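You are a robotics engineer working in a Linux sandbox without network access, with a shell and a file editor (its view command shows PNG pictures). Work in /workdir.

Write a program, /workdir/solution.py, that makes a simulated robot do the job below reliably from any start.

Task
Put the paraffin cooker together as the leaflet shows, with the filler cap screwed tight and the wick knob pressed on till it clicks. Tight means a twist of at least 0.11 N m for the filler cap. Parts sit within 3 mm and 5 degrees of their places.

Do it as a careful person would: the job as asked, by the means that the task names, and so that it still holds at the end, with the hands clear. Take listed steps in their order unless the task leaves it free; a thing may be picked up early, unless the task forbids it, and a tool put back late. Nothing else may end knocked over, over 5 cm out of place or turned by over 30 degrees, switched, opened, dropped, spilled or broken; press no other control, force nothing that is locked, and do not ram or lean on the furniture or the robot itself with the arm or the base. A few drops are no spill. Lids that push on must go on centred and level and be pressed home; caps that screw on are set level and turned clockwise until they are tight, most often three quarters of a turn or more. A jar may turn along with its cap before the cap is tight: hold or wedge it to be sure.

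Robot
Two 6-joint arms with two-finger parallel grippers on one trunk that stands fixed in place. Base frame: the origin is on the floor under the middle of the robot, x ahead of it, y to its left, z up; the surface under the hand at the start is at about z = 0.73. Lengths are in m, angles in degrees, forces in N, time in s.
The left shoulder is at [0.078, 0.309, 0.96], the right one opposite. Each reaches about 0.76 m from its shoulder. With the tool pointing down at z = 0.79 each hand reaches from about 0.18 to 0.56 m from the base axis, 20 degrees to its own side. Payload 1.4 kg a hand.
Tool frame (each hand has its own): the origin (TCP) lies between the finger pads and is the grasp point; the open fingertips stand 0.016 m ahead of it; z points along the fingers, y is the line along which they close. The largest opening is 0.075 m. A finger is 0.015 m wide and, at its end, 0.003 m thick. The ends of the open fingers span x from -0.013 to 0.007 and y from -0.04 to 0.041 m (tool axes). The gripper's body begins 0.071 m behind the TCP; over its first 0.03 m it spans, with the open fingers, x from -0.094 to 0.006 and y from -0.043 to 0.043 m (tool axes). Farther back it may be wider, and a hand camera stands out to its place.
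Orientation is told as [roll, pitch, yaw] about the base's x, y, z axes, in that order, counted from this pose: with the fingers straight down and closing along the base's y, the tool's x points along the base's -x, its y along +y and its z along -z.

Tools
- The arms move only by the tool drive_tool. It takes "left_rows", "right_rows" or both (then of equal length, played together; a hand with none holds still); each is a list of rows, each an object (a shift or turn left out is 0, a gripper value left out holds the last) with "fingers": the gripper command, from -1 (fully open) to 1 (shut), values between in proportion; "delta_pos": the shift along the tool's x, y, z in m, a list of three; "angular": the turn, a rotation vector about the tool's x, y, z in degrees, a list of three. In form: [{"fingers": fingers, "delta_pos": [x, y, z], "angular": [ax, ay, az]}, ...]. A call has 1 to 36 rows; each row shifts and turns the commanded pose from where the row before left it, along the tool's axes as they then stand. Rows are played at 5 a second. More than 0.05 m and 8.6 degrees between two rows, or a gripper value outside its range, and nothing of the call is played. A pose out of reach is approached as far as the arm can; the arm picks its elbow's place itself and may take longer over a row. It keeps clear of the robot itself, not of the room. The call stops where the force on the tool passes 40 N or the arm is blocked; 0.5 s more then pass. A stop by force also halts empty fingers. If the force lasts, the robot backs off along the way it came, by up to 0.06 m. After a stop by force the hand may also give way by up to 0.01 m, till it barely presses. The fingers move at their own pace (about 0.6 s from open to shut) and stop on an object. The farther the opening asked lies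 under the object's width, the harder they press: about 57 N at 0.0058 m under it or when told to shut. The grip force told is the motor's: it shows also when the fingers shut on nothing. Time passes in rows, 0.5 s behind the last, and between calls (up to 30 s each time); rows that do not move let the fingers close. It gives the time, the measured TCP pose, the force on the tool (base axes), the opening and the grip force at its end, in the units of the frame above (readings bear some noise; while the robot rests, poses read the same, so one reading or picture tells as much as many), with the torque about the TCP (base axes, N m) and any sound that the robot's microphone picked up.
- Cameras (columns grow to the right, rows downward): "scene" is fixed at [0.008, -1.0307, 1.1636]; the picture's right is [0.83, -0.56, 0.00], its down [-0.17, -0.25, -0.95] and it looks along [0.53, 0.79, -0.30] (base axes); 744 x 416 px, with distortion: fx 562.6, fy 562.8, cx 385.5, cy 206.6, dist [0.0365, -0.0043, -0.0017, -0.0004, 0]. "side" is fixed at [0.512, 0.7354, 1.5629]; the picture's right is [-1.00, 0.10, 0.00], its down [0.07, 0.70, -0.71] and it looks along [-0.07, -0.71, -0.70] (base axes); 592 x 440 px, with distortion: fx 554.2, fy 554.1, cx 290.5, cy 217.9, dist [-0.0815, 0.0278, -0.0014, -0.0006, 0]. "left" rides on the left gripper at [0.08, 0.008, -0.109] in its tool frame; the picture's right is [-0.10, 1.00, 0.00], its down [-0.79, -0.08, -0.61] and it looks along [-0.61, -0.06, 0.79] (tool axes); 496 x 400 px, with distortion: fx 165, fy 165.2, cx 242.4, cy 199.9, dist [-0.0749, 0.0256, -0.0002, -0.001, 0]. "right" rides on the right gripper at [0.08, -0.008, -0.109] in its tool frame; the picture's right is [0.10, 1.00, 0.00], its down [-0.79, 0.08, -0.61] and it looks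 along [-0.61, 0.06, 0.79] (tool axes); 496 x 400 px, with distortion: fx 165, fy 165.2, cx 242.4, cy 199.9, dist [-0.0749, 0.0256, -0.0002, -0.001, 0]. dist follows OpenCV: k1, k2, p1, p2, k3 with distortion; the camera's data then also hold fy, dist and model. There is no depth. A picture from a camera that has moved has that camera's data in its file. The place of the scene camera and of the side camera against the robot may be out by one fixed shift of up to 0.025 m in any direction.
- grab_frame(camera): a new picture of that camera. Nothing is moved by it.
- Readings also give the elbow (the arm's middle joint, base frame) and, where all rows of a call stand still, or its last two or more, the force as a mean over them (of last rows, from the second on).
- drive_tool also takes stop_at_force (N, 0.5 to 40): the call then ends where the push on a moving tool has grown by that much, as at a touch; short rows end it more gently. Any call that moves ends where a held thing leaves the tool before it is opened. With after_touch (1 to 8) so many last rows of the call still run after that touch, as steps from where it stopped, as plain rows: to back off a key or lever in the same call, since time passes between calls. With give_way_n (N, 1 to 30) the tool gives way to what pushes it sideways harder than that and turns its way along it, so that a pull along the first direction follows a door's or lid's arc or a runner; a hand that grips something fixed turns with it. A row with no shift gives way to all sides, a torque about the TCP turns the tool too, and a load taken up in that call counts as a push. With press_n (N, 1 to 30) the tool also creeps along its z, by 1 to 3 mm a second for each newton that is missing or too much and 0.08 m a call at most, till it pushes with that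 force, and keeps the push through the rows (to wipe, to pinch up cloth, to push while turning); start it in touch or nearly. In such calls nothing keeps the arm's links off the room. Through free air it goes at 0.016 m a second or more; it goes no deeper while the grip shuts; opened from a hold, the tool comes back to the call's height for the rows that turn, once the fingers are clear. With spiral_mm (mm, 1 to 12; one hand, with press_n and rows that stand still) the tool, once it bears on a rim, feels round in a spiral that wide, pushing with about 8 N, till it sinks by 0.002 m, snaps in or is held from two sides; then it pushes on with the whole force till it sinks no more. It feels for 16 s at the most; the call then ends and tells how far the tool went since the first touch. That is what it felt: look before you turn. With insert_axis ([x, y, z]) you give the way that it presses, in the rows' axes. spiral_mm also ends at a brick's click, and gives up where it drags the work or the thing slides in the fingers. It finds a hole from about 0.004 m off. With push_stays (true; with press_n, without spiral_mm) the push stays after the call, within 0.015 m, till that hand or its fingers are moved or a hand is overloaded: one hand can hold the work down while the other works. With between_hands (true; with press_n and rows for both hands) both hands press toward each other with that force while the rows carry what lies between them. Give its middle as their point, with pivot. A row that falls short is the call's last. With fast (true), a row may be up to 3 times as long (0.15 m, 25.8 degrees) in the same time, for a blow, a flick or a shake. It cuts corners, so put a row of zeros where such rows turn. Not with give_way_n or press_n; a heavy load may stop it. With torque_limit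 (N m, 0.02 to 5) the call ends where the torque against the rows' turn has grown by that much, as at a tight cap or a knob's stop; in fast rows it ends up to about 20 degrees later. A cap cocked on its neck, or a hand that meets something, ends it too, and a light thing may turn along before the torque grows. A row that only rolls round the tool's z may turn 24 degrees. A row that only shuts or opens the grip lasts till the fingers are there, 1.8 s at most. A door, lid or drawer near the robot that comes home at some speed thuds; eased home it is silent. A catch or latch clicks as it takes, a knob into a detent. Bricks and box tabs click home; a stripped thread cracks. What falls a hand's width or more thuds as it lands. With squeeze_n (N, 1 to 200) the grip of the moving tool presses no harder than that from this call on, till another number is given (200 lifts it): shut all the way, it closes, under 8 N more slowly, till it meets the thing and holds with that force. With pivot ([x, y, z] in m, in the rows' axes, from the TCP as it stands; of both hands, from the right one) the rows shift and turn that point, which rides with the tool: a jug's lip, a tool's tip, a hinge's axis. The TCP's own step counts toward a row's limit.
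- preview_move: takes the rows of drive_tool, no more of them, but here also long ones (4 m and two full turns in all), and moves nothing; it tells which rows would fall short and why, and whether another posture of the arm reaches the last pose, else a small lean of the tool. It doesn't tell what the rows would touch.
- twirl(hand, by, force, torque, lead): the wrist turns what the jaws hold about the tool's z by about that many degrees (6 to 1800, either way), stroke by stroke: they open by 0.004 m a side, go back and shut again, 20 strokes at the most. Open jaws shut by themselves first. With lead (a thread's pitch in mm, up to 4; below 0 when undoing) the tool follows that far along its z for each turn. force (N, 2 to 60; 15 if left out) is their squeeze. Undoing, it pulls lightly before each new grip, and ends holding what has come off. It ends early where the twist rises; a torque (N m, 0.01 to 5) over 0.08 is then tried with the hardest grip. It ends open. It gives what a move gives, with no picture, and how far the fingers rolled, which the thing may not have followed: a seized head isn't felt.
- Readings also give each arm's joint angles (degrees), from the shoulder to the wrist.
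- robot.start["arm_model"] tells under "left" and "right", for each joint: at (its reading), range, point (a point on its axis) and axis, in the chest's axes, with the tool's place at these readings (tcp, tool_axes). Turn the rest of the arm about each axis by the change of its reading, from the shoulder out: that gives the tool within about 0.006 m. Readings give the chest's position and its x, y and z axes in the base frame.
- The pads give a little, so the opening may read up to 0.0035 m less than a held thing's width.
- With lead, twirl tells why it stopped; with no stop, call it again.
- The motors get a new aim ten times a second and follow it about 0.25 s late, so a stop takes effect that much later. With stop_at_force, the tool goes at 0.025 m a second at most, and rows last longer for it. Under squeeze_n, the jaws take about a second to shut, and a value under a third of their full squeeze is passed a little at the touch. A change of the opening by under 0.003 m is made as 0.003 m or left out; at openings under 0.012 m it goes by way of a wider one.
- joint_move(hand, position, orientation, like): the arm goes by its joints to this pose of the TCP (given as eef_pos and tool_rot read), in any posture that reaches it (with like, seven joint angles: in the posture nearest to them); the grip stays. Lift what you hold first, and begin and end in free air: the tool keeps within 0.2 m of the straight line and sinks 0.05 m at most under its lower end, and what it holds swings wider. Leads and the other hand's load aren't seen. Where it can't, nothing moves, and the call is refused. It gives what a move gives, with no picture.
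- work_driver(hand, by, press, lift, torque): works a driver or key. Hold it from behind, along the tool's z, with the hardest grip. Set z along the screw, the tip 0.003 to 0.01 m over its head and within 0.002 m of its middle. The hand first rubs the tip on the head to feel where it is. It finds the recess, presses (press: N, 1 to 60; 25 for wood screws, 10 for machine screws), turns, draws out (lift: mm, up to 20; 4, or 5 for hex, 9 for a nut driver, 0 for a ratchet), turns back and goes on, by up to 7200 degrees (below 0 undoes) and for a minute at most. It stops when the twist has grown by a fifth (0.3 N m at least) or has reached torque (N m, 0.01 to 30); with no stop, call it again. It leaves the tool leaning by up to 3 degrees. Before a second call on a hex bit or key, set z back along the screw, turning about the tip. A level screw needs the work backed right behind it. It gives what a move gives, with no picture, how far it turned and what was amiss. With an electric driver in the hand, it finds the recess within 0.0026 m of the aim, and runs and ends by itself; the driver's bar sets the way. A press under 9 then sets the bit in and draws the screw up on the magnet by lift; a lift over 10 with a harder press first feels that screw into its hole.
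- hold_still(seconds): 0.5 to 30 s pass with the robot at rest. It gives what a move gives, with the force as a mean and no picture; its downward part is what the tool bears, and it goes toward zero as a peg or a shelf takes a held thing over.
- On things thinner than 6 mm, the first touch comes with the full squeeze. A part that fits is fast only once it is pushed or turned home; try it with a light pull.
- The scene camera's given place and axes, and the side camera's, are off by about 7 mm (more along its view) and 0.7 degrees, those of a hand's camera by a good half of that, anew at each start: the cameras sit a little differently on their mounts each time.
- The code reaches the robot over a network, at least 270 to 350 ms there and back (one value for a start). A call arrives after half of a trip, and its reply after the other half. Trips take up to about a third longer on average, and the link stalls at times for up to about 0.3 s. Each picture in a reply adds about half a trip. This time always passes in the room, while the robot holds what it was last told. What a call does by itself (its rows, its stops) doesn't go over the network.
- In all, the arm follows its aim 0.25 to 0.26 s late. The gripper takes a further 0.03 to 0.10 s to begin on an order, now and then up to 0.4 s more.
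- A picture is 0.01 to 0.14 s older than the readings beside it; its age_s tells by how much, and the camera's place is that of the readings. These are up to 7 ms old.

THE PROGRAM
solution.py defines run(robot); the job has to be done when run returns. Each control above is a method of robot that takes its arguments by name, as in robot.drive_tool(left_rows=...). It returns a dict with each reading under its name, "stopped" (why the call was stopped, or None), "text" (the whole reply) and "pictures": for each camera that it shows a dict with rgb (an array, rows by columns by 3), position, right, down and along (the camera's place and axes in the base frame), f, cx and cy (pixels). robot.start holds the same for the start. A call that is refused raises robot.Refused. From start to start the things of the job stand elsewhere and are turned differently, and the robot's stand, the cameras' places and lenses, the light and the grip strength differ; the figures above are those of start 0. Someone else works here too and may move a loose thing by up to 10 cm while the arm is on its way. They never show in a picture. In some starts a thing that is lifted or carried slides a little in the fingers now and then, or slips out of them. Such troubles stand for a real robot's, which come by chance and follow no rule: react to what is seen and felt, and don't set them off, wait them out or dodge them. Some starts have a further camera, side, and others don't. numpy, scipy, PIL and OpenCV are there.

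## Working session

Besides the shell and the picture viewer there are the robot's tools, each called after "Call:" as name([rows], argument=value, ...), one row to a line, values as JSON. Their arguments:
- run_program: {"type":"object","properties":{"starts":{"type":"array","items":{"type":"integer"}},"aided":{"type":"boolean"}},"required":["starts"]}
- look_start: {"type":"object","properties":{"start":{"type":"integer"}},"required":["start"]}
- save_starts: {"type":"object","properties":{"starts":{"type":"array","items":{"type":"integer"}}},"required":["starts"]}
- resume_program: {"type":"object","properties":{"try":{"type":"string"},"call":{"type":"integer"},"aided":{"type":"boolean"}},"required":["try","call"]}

Start 0 reads:
time: 0.0
left_eef_pos: [0.279, 0.44, 0.9661]
left_tool_rot: [0.5, 0.1, 0.2]
left_ft_force: [0.7, 0.5, 0.5]
left_moment: [0.01, 0.02, -0.02]
left_opening: 0.075
left_grasp_force: 0.1
left_joint angles: [-27.7, 5.6, 0.0, 101.9, 72.4, 90.5, -27.6]
left_elbow: [0.1, 0.3209, 1.223]
right_eef_pos: [0.3048, -0.1361, 0.9679]
right_tool_rot: [0.2, 0.0, 0.2]
right_ft_force: [-0.3, -0.9, 0.1]
right_moment: [-0.02, -0.03, 0.02]
right_opening: 0.075
right_grasp_force: 0.1
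right_joint angles: [29.5, 13.0, 0.0, 92.8, 74.0, 89.8, 29.3]
right_elbow: [0.129, -0.2609, 1.2172]
chest position: [-0.0002, -0.0001, 0.9601]
chest axes: [[1.0, 0.0004, 0.0], [-0.0004, 1.0, 0.0], [0.0, 0.0, 1.0]]
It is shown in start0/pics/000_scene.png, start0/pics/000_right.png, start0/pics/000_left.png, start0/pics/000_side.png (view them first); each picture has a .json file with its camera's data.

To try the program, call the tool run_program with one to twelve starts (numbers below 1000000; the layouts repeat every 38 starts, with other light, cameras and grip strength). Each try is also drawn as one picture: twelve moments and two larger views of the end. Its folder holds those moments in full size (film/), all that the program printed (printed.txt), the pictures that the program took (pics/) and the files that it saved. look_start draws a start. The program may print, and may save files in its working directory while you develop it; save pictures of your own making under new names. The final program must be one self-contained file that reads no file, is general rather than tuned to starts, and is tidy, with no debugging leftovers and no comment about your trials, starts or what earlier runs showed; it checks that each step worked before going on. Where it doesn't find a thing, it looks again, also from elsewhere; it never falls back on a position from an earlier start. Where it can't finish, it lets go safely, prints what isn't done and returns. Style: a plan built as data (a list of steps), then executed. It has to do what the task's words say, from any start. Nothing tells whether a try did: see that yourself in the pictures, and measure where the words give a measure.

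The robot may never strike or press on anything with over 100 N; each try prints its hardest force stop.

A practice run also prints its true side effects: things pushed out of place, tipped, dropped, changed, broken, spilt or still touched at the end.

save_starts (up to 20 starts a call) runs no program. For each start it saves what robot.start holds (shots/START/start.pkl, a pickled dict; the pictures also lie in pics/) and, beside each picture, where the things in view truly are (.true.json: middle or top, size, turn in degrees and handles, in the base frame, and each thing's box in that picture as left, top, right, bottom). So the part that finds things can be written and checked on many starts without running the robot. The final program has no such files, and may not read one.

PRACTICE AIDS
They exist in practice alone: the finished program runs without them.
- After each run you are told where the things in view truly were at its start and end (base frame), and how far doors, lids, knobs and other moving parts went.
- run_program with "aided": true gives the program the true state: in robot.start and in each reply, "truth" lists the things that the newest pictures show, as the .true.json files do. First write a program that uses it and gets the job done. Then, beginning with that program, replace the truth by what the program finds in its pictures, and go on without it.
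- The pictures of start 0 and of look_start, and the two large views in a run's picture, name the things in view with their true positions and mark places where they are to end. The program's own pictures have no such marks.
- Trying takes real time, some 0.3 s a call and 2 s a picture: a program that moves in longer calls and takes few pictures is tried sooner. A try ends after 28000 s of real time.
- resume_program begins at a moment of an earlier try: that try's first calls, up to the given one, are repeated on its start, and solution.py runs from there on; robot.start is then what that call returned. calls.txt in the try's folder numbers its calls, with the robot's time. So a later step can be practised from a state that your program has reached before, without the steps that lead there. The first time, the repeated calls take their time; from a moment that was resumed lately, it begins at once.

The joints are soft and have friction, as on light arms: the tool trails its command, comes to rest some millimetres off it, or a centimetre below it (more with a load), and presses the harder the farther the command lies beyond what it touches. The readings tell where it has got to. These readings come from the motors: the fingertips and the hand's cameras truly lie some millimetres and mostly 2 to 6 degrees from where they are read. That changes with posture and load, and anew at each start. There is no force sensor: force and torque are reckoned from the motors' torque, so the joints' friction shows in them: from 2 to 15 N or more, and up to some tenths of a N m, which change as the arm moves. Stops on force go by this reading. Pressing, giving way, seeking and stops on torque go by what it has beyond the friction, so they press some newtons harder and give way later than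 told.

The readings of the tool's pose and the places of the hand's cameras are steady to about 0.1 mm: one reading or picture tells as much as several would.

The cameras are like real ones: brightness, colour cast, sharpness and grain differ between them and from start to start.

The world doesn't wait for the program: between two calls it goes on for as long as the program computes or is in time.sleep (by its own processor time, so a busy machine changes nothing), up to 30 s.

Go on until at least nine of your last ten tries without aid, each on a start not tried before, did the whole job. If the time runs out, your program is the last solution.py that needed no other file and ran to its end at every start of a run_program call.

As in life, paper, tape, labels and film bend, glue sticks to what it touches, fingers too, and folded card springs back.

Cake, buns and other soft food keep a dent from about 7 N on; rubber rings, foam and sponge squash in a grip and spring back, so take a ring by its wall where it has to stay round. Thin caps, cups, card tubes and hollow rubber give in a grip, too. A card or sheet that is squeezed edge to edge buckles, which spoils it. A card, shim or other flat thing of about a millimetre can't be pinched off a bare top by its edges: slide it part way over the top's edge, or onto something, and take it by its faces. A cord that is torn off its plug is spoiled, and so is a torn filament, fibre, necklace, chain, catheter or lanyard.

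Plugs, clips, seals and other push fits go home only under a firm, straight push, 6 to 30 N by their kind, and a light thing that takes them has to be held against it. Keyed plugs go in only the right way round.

```bash
cd /workdir; ls -laR . | head -60; cat start0/pics/*.json; nproc; free -g; python3 -V
```

```text
.:
total 16
drwxr-xr-x  4 agent agent 4096 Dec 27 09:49 .
drwxr-xr-x 22 root  root  4096 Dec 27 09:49 ..
drwxr-xr-x  2 agent agent 4096 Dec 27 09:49 pics
drwxr-xr-x  3 agent agent 4096 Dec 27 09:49 start0

./pics:
total 8
drwxr-xr-x 2 agent agent 4096 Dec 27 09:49 .
drwxr-xr-x 4 agent agent 4096 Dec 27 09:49 ..

./start0:
total 12
drwxr-xr-x 3 agent agent 4096 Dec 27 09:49 .
drwxr-xr-x 4 agent agent 4096 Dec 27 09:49 ..
drwxr-xr-x 2 agent agent 4096 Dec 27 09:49 pics

./start0/pics:
total 1396
drwxr-xr-x 2 agent agent   4096 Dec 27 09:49 .
drwxr-xr-x 3 agent agent   4096 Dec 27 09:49 ..
-rw-r--r-- 1 agent agent    278 Jan  1  1970 000_left.json
-rw-r--r-- 1 agent agent 255171 Jan  1  1970 000_left.png
-rw-r--r-- 1 agent agent    276 Jan  1  1970 000_right.json
-rw-r--r-- 1 agent agent 256439 Jan  1  1970 000_right.png
-rw-r--r-- 1 agent agent    278 Jan  1  1970 000_scene.json
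-rw-r--r-- 1 agent agent 483218 Jan  1  1970 000_scene.png
-rw-r--r-- 1 agent agent    276 Jan  1  1970 000_side.json
-rw-r--r-- 1 agent agent 402134 Jan  1  1970 000_side.png
{"position": [0.1993, 0.4463, 1.0752], "right": [0.0949, 0.9955, 0.0091], "down": [0.7892, -0.0807, 0.6087], "along": [0.6067, -0.0506, -0.7933], "f": 165.0, "cx": 242.4, "cy": 199.9, "fy": 165.2, "dist": [-0.0749, 0.0256, -0.0002, -0.001, 0], "model": "radial", "age_s": 0.097}{"position": [0.2244, -0.1463, 1.078], "right": [-0.1016, 0.9948, 0.005], "down": [0.7875, 0.0774, 0.6114], "along": [0.6079, 0.0661, -0.7913], "f": 165.0, "cx": 242.4, "cy": 199.9, "fy": 165.2, "dist": [-0.0749, 0.0256, -0.0002, -0.001, 0], "model": "radial", "age_s": 0.106}{"position": [0.008, -1.0307, 1.1636], "right": [0.8305, -0.5571, 0.0], "down": [-0.1662, -0.2477, -0.9545], "along": [0.5317, 0.7927, -0.2983], "f": 562.6, "cx": 385.5, "cy": 206.6, "fy": 562.8, "dist": [0.0365, -0.0043, -0.0017, -0.0004, 0], "model": "radial", "age_s": 0.104}{"position": [0.512, 0.7354, 1.5629], "right": [-0.9953, 0.0967, 0.0], "down": [0.068, 0.7001, -0.7108], "along": [-0.0687, -0.7075, -0.7034], "f": 554.2, "cx": 290.5, "cy": 217.9, "fy": 554.1, "dist": [-0.0815, 0.0278, -0.0014, -0.0006, 0], "model": "radial", "age_s": 0.097}2
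               total        used        free      shared  buff/cache   available
Mem:               3           0           3           0           0           3
Swap:              0           0           0
Python 3.13.15
```

View /workdir/start0/pics/000_scene.png

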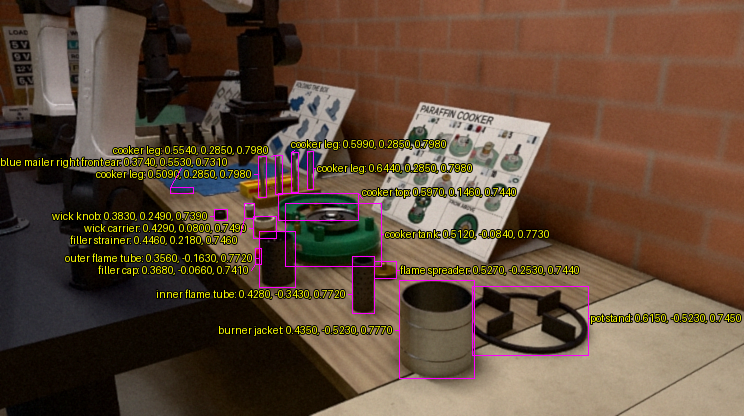

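View /workdir/start0/pics/000_right.png

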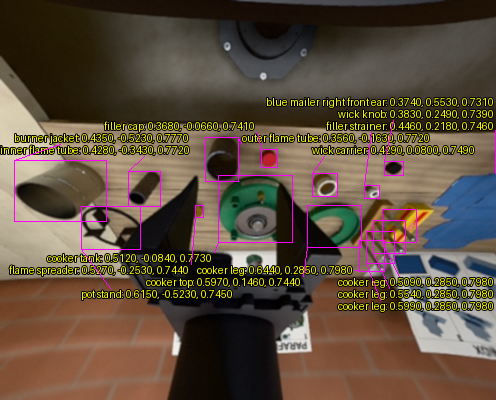

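View /workdir/start0/pics/000_left.png

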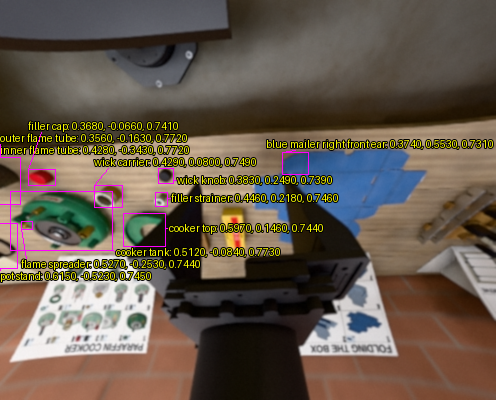

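View /workdir/start0/pics/000_side.png

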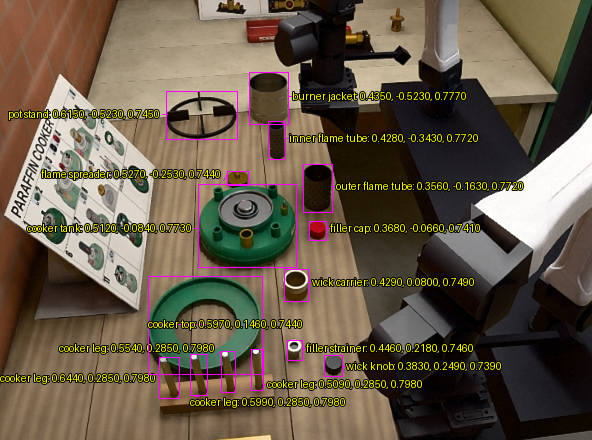

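Call:
save_starts(starts=[0,1,2,3,4,5,6,7,8,9,10,11,12,13,14,15,16,17,18,19])

```text
shots/0: start.pkl, pics/000_scene.true.json, pics/000_right.true.json, pics/000_left.true.json, pics/000_side.true.json
shots/1: start.pkl, pics/000_scene.true.json, pics/000_right.true.json, pics/000_left.true.json, pics/000_side.true.json
shots/2: start.pkl, pics/000_scene.true.json, pics/000_right.true.json, pics/000_left.true.json, pics/000_side.true.json
shots/3: start.pkl, pics/000_scene.true.json, pics/000_right.true.json, pics/000_left.true.json, pics/000_side.true.json
shots/4: start.pkl, pics/000_scene.true.json, pics/000_right.true.json, pics/000_left.true.json, pics/000_side.true.json
shots/5: start.pkl, pics/000_scene.true.json, pics/000_right.true.json, pics/000_left.true.json, pics/000_side.true.json
shots/6: start.pkl, pics/000_scene.true.json, pics/000_right.true.json, pics/000_left.true.json, pics/000_side.true.json
shots/7: start.pkl, pics/000_scene.true.json, pics/000_right.true.json, pics/000_left.true.json, pics/000_side.true.json
shots/8: start.pkl, pics/000_scene.true.json, pics/000_right.true.json, pics/000_left.true.json, pics/000_side.true.json
shots/9: start.pkl, pics/000_scene.true.json, pics/000_right.true.json, pics/000_left.true.json, pics/000_side.true.json
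shots/10: start.pkl, pics/000_scene.true.json, pics/000_right.true.json, pics/000_left.true.json, pics/000_side.true.json
shots/11: start.pkl, pics/000_scene.true.json, pics/000_right.true.json, pics/000_left.true.json, pics/000_side.true.json
shots/12: start.pkl, pics/000_scene.true.json, pics/000_right.true.json, pics/000_left.true.json, pics/000_side.true.json
shots/13: start.pkl, pics/000_scene.true.json, pics/000_right.true.json, pics/000_left.true.json, pics/000_side.true.json
shots/14: start.pkl, pics/000_scene.true.json, pics/000_right.true.json, pics/000_left.true.json, pics/000_side.true.json
shots/15: start.pkl, pics/000_scene.true.json, pics/000_right.true.json, pics/000_left.true.json, pics/000_side.true.json
shots/16: start.pkl, pics/000_scene.true.json, pics/000_right.true.json, pics/000_left.true.json, pics/000_side.true.json
shots/17: start.pkl, pics/000_scene.true.json, pics/000_right.true.json, pics/000_left.true.json, pics/000_side.true.json
shots/18: start.pkl, pics/000_scene.true.json, pics/000_right.true.json, pics/000_left.true.json, pics/000_side.true.json
shots/19: start.pkl, pics/000_scene.true.json, pics/000_right.true.json, pics/000_left.true.json, pics/000_side.true.json
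```

```bash
cd /workdir; ls -R shots | head -40; cat shots/0/pics/*side.true.json; pip list 2>/dev/null
```

```text
shots:
0
1
10
11
12
13
14
15
16
17
18
19
2
3
4
5
6
7
8
9

shots/0:
pics
start.pkl

shots/0/pics:
000_left.json
000_left.png
000_left.true.json
000_right.json
000_right.png
000_right.true.json
000_scene.json
000_scene.png
000_scene.true.json
000_side.json
000_side.png
000_side.true.json

{"time_s": 0.0, "things": [{"name": "cooker tank", "centre": [0.512, -0.084, 0.773], "size": [0.196, 0.196, 0.086], "yaw": -92.0, "tilt": 0, "foot_top_z": [0.73, 0.816], "box": [198, 184, 296, 267]}, {"name": "wick carrier", "centre": [0.429, 0.08, 0.749], "size": [0.045, 0.045, 0.038], "yaw": 94.0, "tilt": 0, "foot_top_z": [0.73, 0.768], "box": [284, 269, 308, 301]}, {"name": "inner flame tube", "centre": [0.428, -0.343, 0.772], "size": [0.036, 0.036, 0.085], "yaw": -24.0, "tilt": 0, "foot_top_z": [0.73, 0.815], "box": [268, 121, 285, 159]}, {"name": "outer flame tube", "centre": [0.356, -0.163, 0.772], "size": [0.06, 0.06, 0.084], "yaw": -173.0, "tilt": 0, "foot_top_z": [0.73, 0.814], "box": [303, 164, 332, 212]}, {"name": "burner jacket", "centre": [0.435, -0.523, 0.777], "size": [0.1, 0.1, 0.094], "yaw": 17.0, "tilt": 0, "foot_top_z": [0.73, 0.824], "box": [249, 72, 288, 124]}, {"name": "flame spreader", "centre": [0.527, -0.253, 0.744], "size": [0.048, 0.048, 0.027], "yaw": 0.0, "tilt": 0, "foot_top_z": [0.73, 0.757], "box": [227, 171, 248, 185]}, {"name": "filler strainer", "centre": [0.446, 0.218, 0.746], "size": [0.024, 0.024, 0.032], "yaw": -21.0, "tilt": 0, "foot_top_z": [0.73, 0.762], "box": [287, 340, 302, 360]}, {"name": "cooker leg", "centre": [0.509, 0.285, 0.798], "size": [0.012, 0.012, 0.125], "yaw": -90.0, "tilt": 0, "foot_top_z": [0.736, 0.861], "box": [251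, 349, 263, 390]}, {"name": "cooker leg", "centre": [0.554, 0.285, 0.798], "size": [0.012, 0.012, 0.125], "yaw": -90.0, "tilt": 0, "foot_top_z": [0.736, 0.861], "box": [221, 351, 235, 392]}, {"name": "cooker leg", "centre": [0.599, 0.285, 0.798], "size": [0.012, 0.012, 0.125], "yaw": -90.0, "tilt": 0, "foot_top_z": [0.736, 0.861], "box": [190, 354, 207, 395]}, {"name": "cooker leg", "centre": [0.644, 0.285, 0.798], "size": [0.012, 0.012, 0.125], "yaw": -90.0, "tilt": 0, "foot_top_z": [0.736, 0.861], "box": [159, 357, 179, 398]}, {"name": "cooker top", "centre": [0.597, 0.146, 0.744], "size": [0.198, 0.198, 0.028], "yaw": -91.0, "tilt": 0, "foot_top_z": [0.73, 0.758], "box": [148, 276, 262, 374]}, {"name": "pot stand", "centre": [0.615, -0.523, 0.745], "size": [0.185, 0.185, 0.03], "yaw": -85.0, "tilt": 0, "foot_top_z": [0.73, 0.76], "box": [166, 91, 237, 139]}, {"name": "filler cap", "centre": [0.368, -0.066, 0.741], "size": [0.034, 0.034, 0.023], "yaw": 142.0, "tilt": 0, "foot_top_z": [0.73, 0.753], "box": [309, 221, 326, 240]}, {"name": "wick knob", "centre": [0.383, 0.249, 0.739], "size": [0.03, 0.03, 0.019], "yaw": 153.0, "tilt": 0, "foot_top_z": [0.73, 0.749], "box": [324, 355, 342, 376]}, {"name": "blue mailer right front ear", "centre": [0.374, 0.553, 0.731], "handles": [[0.378, 0.533, 0.731]], "moves": "turns", "axis": [-1.0, 0.0, 0.0], "pivot": [0.372, 0.578, 0.731], "now": -0.0, "shut_open": [90.0, 0.0]}]}
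```

Call:
save_starts(starts=[20,21,22,23,24,25,26,27,28,29,30,31,32,33,34,35,36,37])

```text
shots/20: start.pkl, pics/000_scene.true.json, pics/000_right.true.json, pics/000_left.true.json, pics/000_side.true.json
shots/21: start.pkl, pics/000_scene.true.json, pics/000_right.true.json, pics/000_left.true.json, pics/000_side.true.json
shots/22: start.pkl, pics/000_scene.true.json, pics/000_right.true.json, pics/000_left.true.json, pics/000_side.true.json
shots/23: start.pkl, pics/000_scene.true.json, pics/000_right.true.json, pics/000_left.true.json, pics/000_side.true.json
shots/24: start.pkl, pics/000_scene.true.json, pics/000_right.true.json, pics/000_left.true.json, pics/000_side.true.json
shots/25: start.pkl, pics/000_scene.true.json, pics/000_right.true.json, pics/000_left.true.json, pics/000_side.true.json
shots/26: start.pkl, pics/000_scene.true.json, pics/000_right.true.json, pics/000_left.true.json, pics/000_side.true.json
shots/27: start.pkl, pics/000_scene.true.json, pics/000_right.true.json, pics/000_left.true.json, pics/000_side.true.json
shots/28: start.pkl, pics/000_scene.true.json, pics/000_right.true.json, pics/000_left.true.json, pics/000_side.true.json
shots/29: start.pkl, pics/000_scene.true.json, pics/000_right.true.json, pics/000_left.true.json, pics/000_side.true.json
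shots/30: start.pkl, pics/000_scene.true.json, pics/000_right.true.json, pics/000_left.true.json, pics/000_side.true.json
shots/31: start.pkl, pics/000_scene.true.json, pics/000_right.true.json, pics/000_left.true.json, pics/000_side.true.json
shots/32: start.pkl, pics/000_scene.true.json, pics/000_right.true.json, pics/000_left.true.json, pics/000_side.true.json
shots/33: start.pkl, pics/000_scene.true.json, pics/000_right.true.json, pics/000_left.true.json, pics/000_side.true.json
shots/34: start.pkl, pics/000_scene.true.json, pics/000_right.true.json, pics/000_left.true.json, pics/000_side.true.json
shots/35: start.pkl, pics/000_scene.true.json, pics/000_right.true.json, pics/000_left.true.json, pics/000_side.true.json
shots/36: start.pkl, pics/000_scene.true.json, pics/000_right.true.json, pics/000_left.true.json, pics/000_side.true.json
shots/37: start.pkl, pics/000_scene.true.json, pics/000_right.true.json, pics/000_left.true.json, pics/000_side.true.json
```

```bash
cd /workdir; python3 -c "
import pickle,numpy as np
s=pickle.load(open('shots/0/start.pkl','rb'))
for k,v in s.items():
    if k=='pictures':
        for c,p in v.items(): print(c,{a:(b if a!='rgb' else b.shape) for a,b in p.items()})
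    else: print(k,v)
"; python3 -c "import cv2,scipy,numpy,PIL;print(cv2.__version__,scipy.__version__,numpy.__version__)"; python3 -c "import matplotlib" ; python3 -c "import torch"; python3 -c "import numba"; which gcc g++ cc
```

```text
stopped None
text time: 0.0
left_eef_pos: [0.279, 0.44, 0.9661]
left_tool_rot: [0.5, 0.1, 0.2]
left_ft_force: [0.7, 0.5, 0.5]
left_moment: [0.01, 0.02, -0.02]
left_opening: 0.075
left_grasp_force: 0.1
left_joint angles: [-27.7, 5.6, 0.0, 101.9, 72.4, 90.5, -27.6]
left_elbow: [0.1, 0.3209, 1.223]
right_eef_pos: [0.3048, -0.1361, 0.9679]
right_tool_rot: [0.2, 0.0, 0.2]
right_ft_force: [-0.3, -0.9, 0.1]
right_moment: [-0.02, -0.03, 0.02]
right_opening: 0.075
right_grasp_force: 0.1
right_joint angles: [29.5, 13.0, 0.0, 92.8, 74.0, 89.8, 29.3]
right_elbow: [0.129, -0.2609, 1.2172]
chest position: [-0.0002, -0.0001, 0.9601]
chest axes: [[1.0, 0.0004, 0.0], [-0.0004, 1.0, 0.0], [0.0, 0.0, 1.0]]
time 0.0
left_eef_pos [0.279, 0.44, 0.9661]
left_tool_rot [0.5, 0.1, 0.2]
left_ft_force [0.7, 0.5, 0.5]
left_moment [0.01, 0.02, -0.02]
left_opening 0.075
left_grasp_force 0.1
left_joint angles [-27.7, 5.6, 0.0, 101.9, 72.4, 90.5, -27.6]
left_elbow [0.1, 0.3209, 1.223]
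right_eef_pos [0.3048, -0.1361, 0.9679]
right_tool_rot [0.2, 0.0, 0.2]
right_ft_force [-0.3, -0.9, 0.1]
right_moment [-0.02, -0.03, 0.02]
right_opening 0.075
right_grasp_force 0.1
right_joint angles [29.5, 13.0, 0.0, 92.8, 74.0, 89.8, 29.3]
right_elbow [0.129, -0.2609, 1.2172]
chest position [-0.0002, -0.0001, 0.9601]
chest axes [[1.0, 0.0004, 0.0], [-0.0004, 1.0, 0.0], [0.0, 0.0, 1.0]]
scene {'position': array([ 0.008 , -1.0307,  1.1636]), 'right': array([ 0.8305, -0.5571,  0.    ]), 'down': array([-0.1662, -0.2477, -0.9545]), 'along': array([ 0.5317,  0.7927, -0.2983]), 'f': 562.6, 'cx': 385.5, 'cy': 206.6, 'fy': 562.8, 'dist': array([ 0.0365, -0.0043, -0.0017, -0.0004,  0.    ]), 'model': 'radial', 'age_s': 0.104, 'rgb': (416, 744, 3)}
right {'position': array([ 0.2244, -0.1463,  1.078 ]), 'right': array([-0.1016,  0.9948,  0.005 ]), 'down': array([0.7875, 0.0774, 0.6114]), 'along': array([ 0.6079,  0.0661, -0.7913]), 'f': 165.0, 'cx': 242.4, 'cy': 199.9, 'fy': 165.2, 'dist': array([-0.0749,  0.0256, -0.0002, -0.001 ,  0.    ]), 'model': 'radial', 'age_s': 0.106, 'rgb': (400, 496, 3)}
left {'position': array([0.1993, 0.4463, 1.0752]), 'right': array([0.0949, 0.9955, 0.0091]), 'down': array([ 0.7892, -0.0807,  0.6087]), 'along': array([ 0.6067, -0.0506, -0.7933]), 'f': 165.0, 'cx': 242.4, 'cy': 199.9, 'fy': 165.2, 'dist': array([-0.0749,  0.0256, -0.0002, -0.001 ,  0.    ]), 'model': 'radial', 'age_s': 0.097, 'rgb': (400, 496, 3)}
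side {'position': array([0.512 , 0.7354, 1.5629]), 'right': array([-0.9953,  0.0967,  0.    ]), 'down': array([ 0.068 ,  0.7001, -0.7108]), 'along': array([-0.0687, -0.7075, -0.7034]), 'f': 554.2, 'cx': 290.5, 'cy': 217.9, 'fy': 554.1, 'dist': array([-0.0815,  0.0278, -0.0014, -0.0006,  0.    ]), 'model': 'radial', 'age_s': 0.097, 'rgb': (440, 592, 3)}
arm_model {'left': {'at': [-27.74, 5.59, 0.0, 101.88, 72.39, 90.48, -27.6], 'range': [[-148.0, 173.0], [-88.0, 118.0], [0.0, 0.0], [2.0, 175.0], [-88.0, 88.0], [2.0, 178.0], [-118.0, 118.0]], 'point': [[0.06, 0.3, -0.0409], [0.0777, 0.3093, 0.0], [0.0777, 0.3093, 0.0], [0.1005, 0.3213, 0.2627], [0.3233, 0.4384, 0.2464], [0.3584, 0.4569, 0.1725], [0.3234, 0.4388, 0.1371]], 'axis': [[0.0, 0.0, -1.0], [-0.4654, 0.8851, 0.0], [0.0, 0.0, 0.0], [-0.4654, 0.8851, 0.0], [-0.4654, 0.8851, 0.0], [0.8851, 0.4654, 0.0024], [0.0018, -0.0086, 1.0]], 'slides': [False, False, False, False, False, False, False], 'tcp': [0.2791, 0.4398, 0.0062], 'tool_axes': [[-1.0, -0.0025, 0.0018], [-0.0024, 1.0, 0.0086], [-0.0018, 0.0086, -1.0]]}, 'right': {'at': [29.48, 13.0, 0.0, 92.82, 74.04, 89.8, 29.26], 'range': [[-148.0, 173.0], [-88.0, 118.0], [0.0, 0.0], [2.0, 175.0], [-88.0, 88.0], [2.0, 178.0], [-118.0, 118.0]], 'point': [[0.06, -0.3, -0.0409], [0.0774, -0.2901, 0.0], [0.0774, -0.2901, 0.0], [0.1291, -0.2609, 0.2572], [0.3485, -0.1369, 0.2482], [0.3831, -0.1173, 0.1743], [0.3487, -0.1366, 0.1389]], 'axis': [[0.0, 0.0, 1.0], [-0.4922, 0.8705, 0.0], [0.0, 0.0, 0.0], [-0.4922, 0.8705, 0.0], [-0.4922, 0.8705, 0.0], [-0.8705, -0.4922, -0.0025], [0.0004, 0.0043, -1.0]], 'slides': [False, False, False, False, False, False, False], 'tcp': [0.3048, -0.1362, 0.0079], 'tool_axes': [[-1.0, -0.0039, -0.0005], [-0.0039, 1.0, 0.0043], [0.0004, 0.0043, -1.0]]}}
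4.12.0 1.16.1 2.3.5Traceback (most recent call last):
  File "<string>", line 1, in <module>
    import matplotlib
ModuleNotFoundError: No module named 'matplotlib'
Traceback (most recent call last):
  File "<string>", line 1, in <module>
    import torch
ModuleNotFoundError: No module named 'torch'
Traceback (most recent call last):
  File "<string>", line 1, in <module>
    import numba
ModuleNotFoundError: No module named 'numba'
which: no gcc in (/usr/local/sbin:/usr/local/bin:/usr/sbin:/usr/bin:/sbin:/bin)
which: no g++ in (/usr/local/sbin:/usr/local/bin:/usr/sbin:/usr/bin:/sbin:/bin)
which: no cc in (/usr/local/sbin:/usr/local/bin:/usr/sbin:/usr/bin:/sbin:/bin)
```

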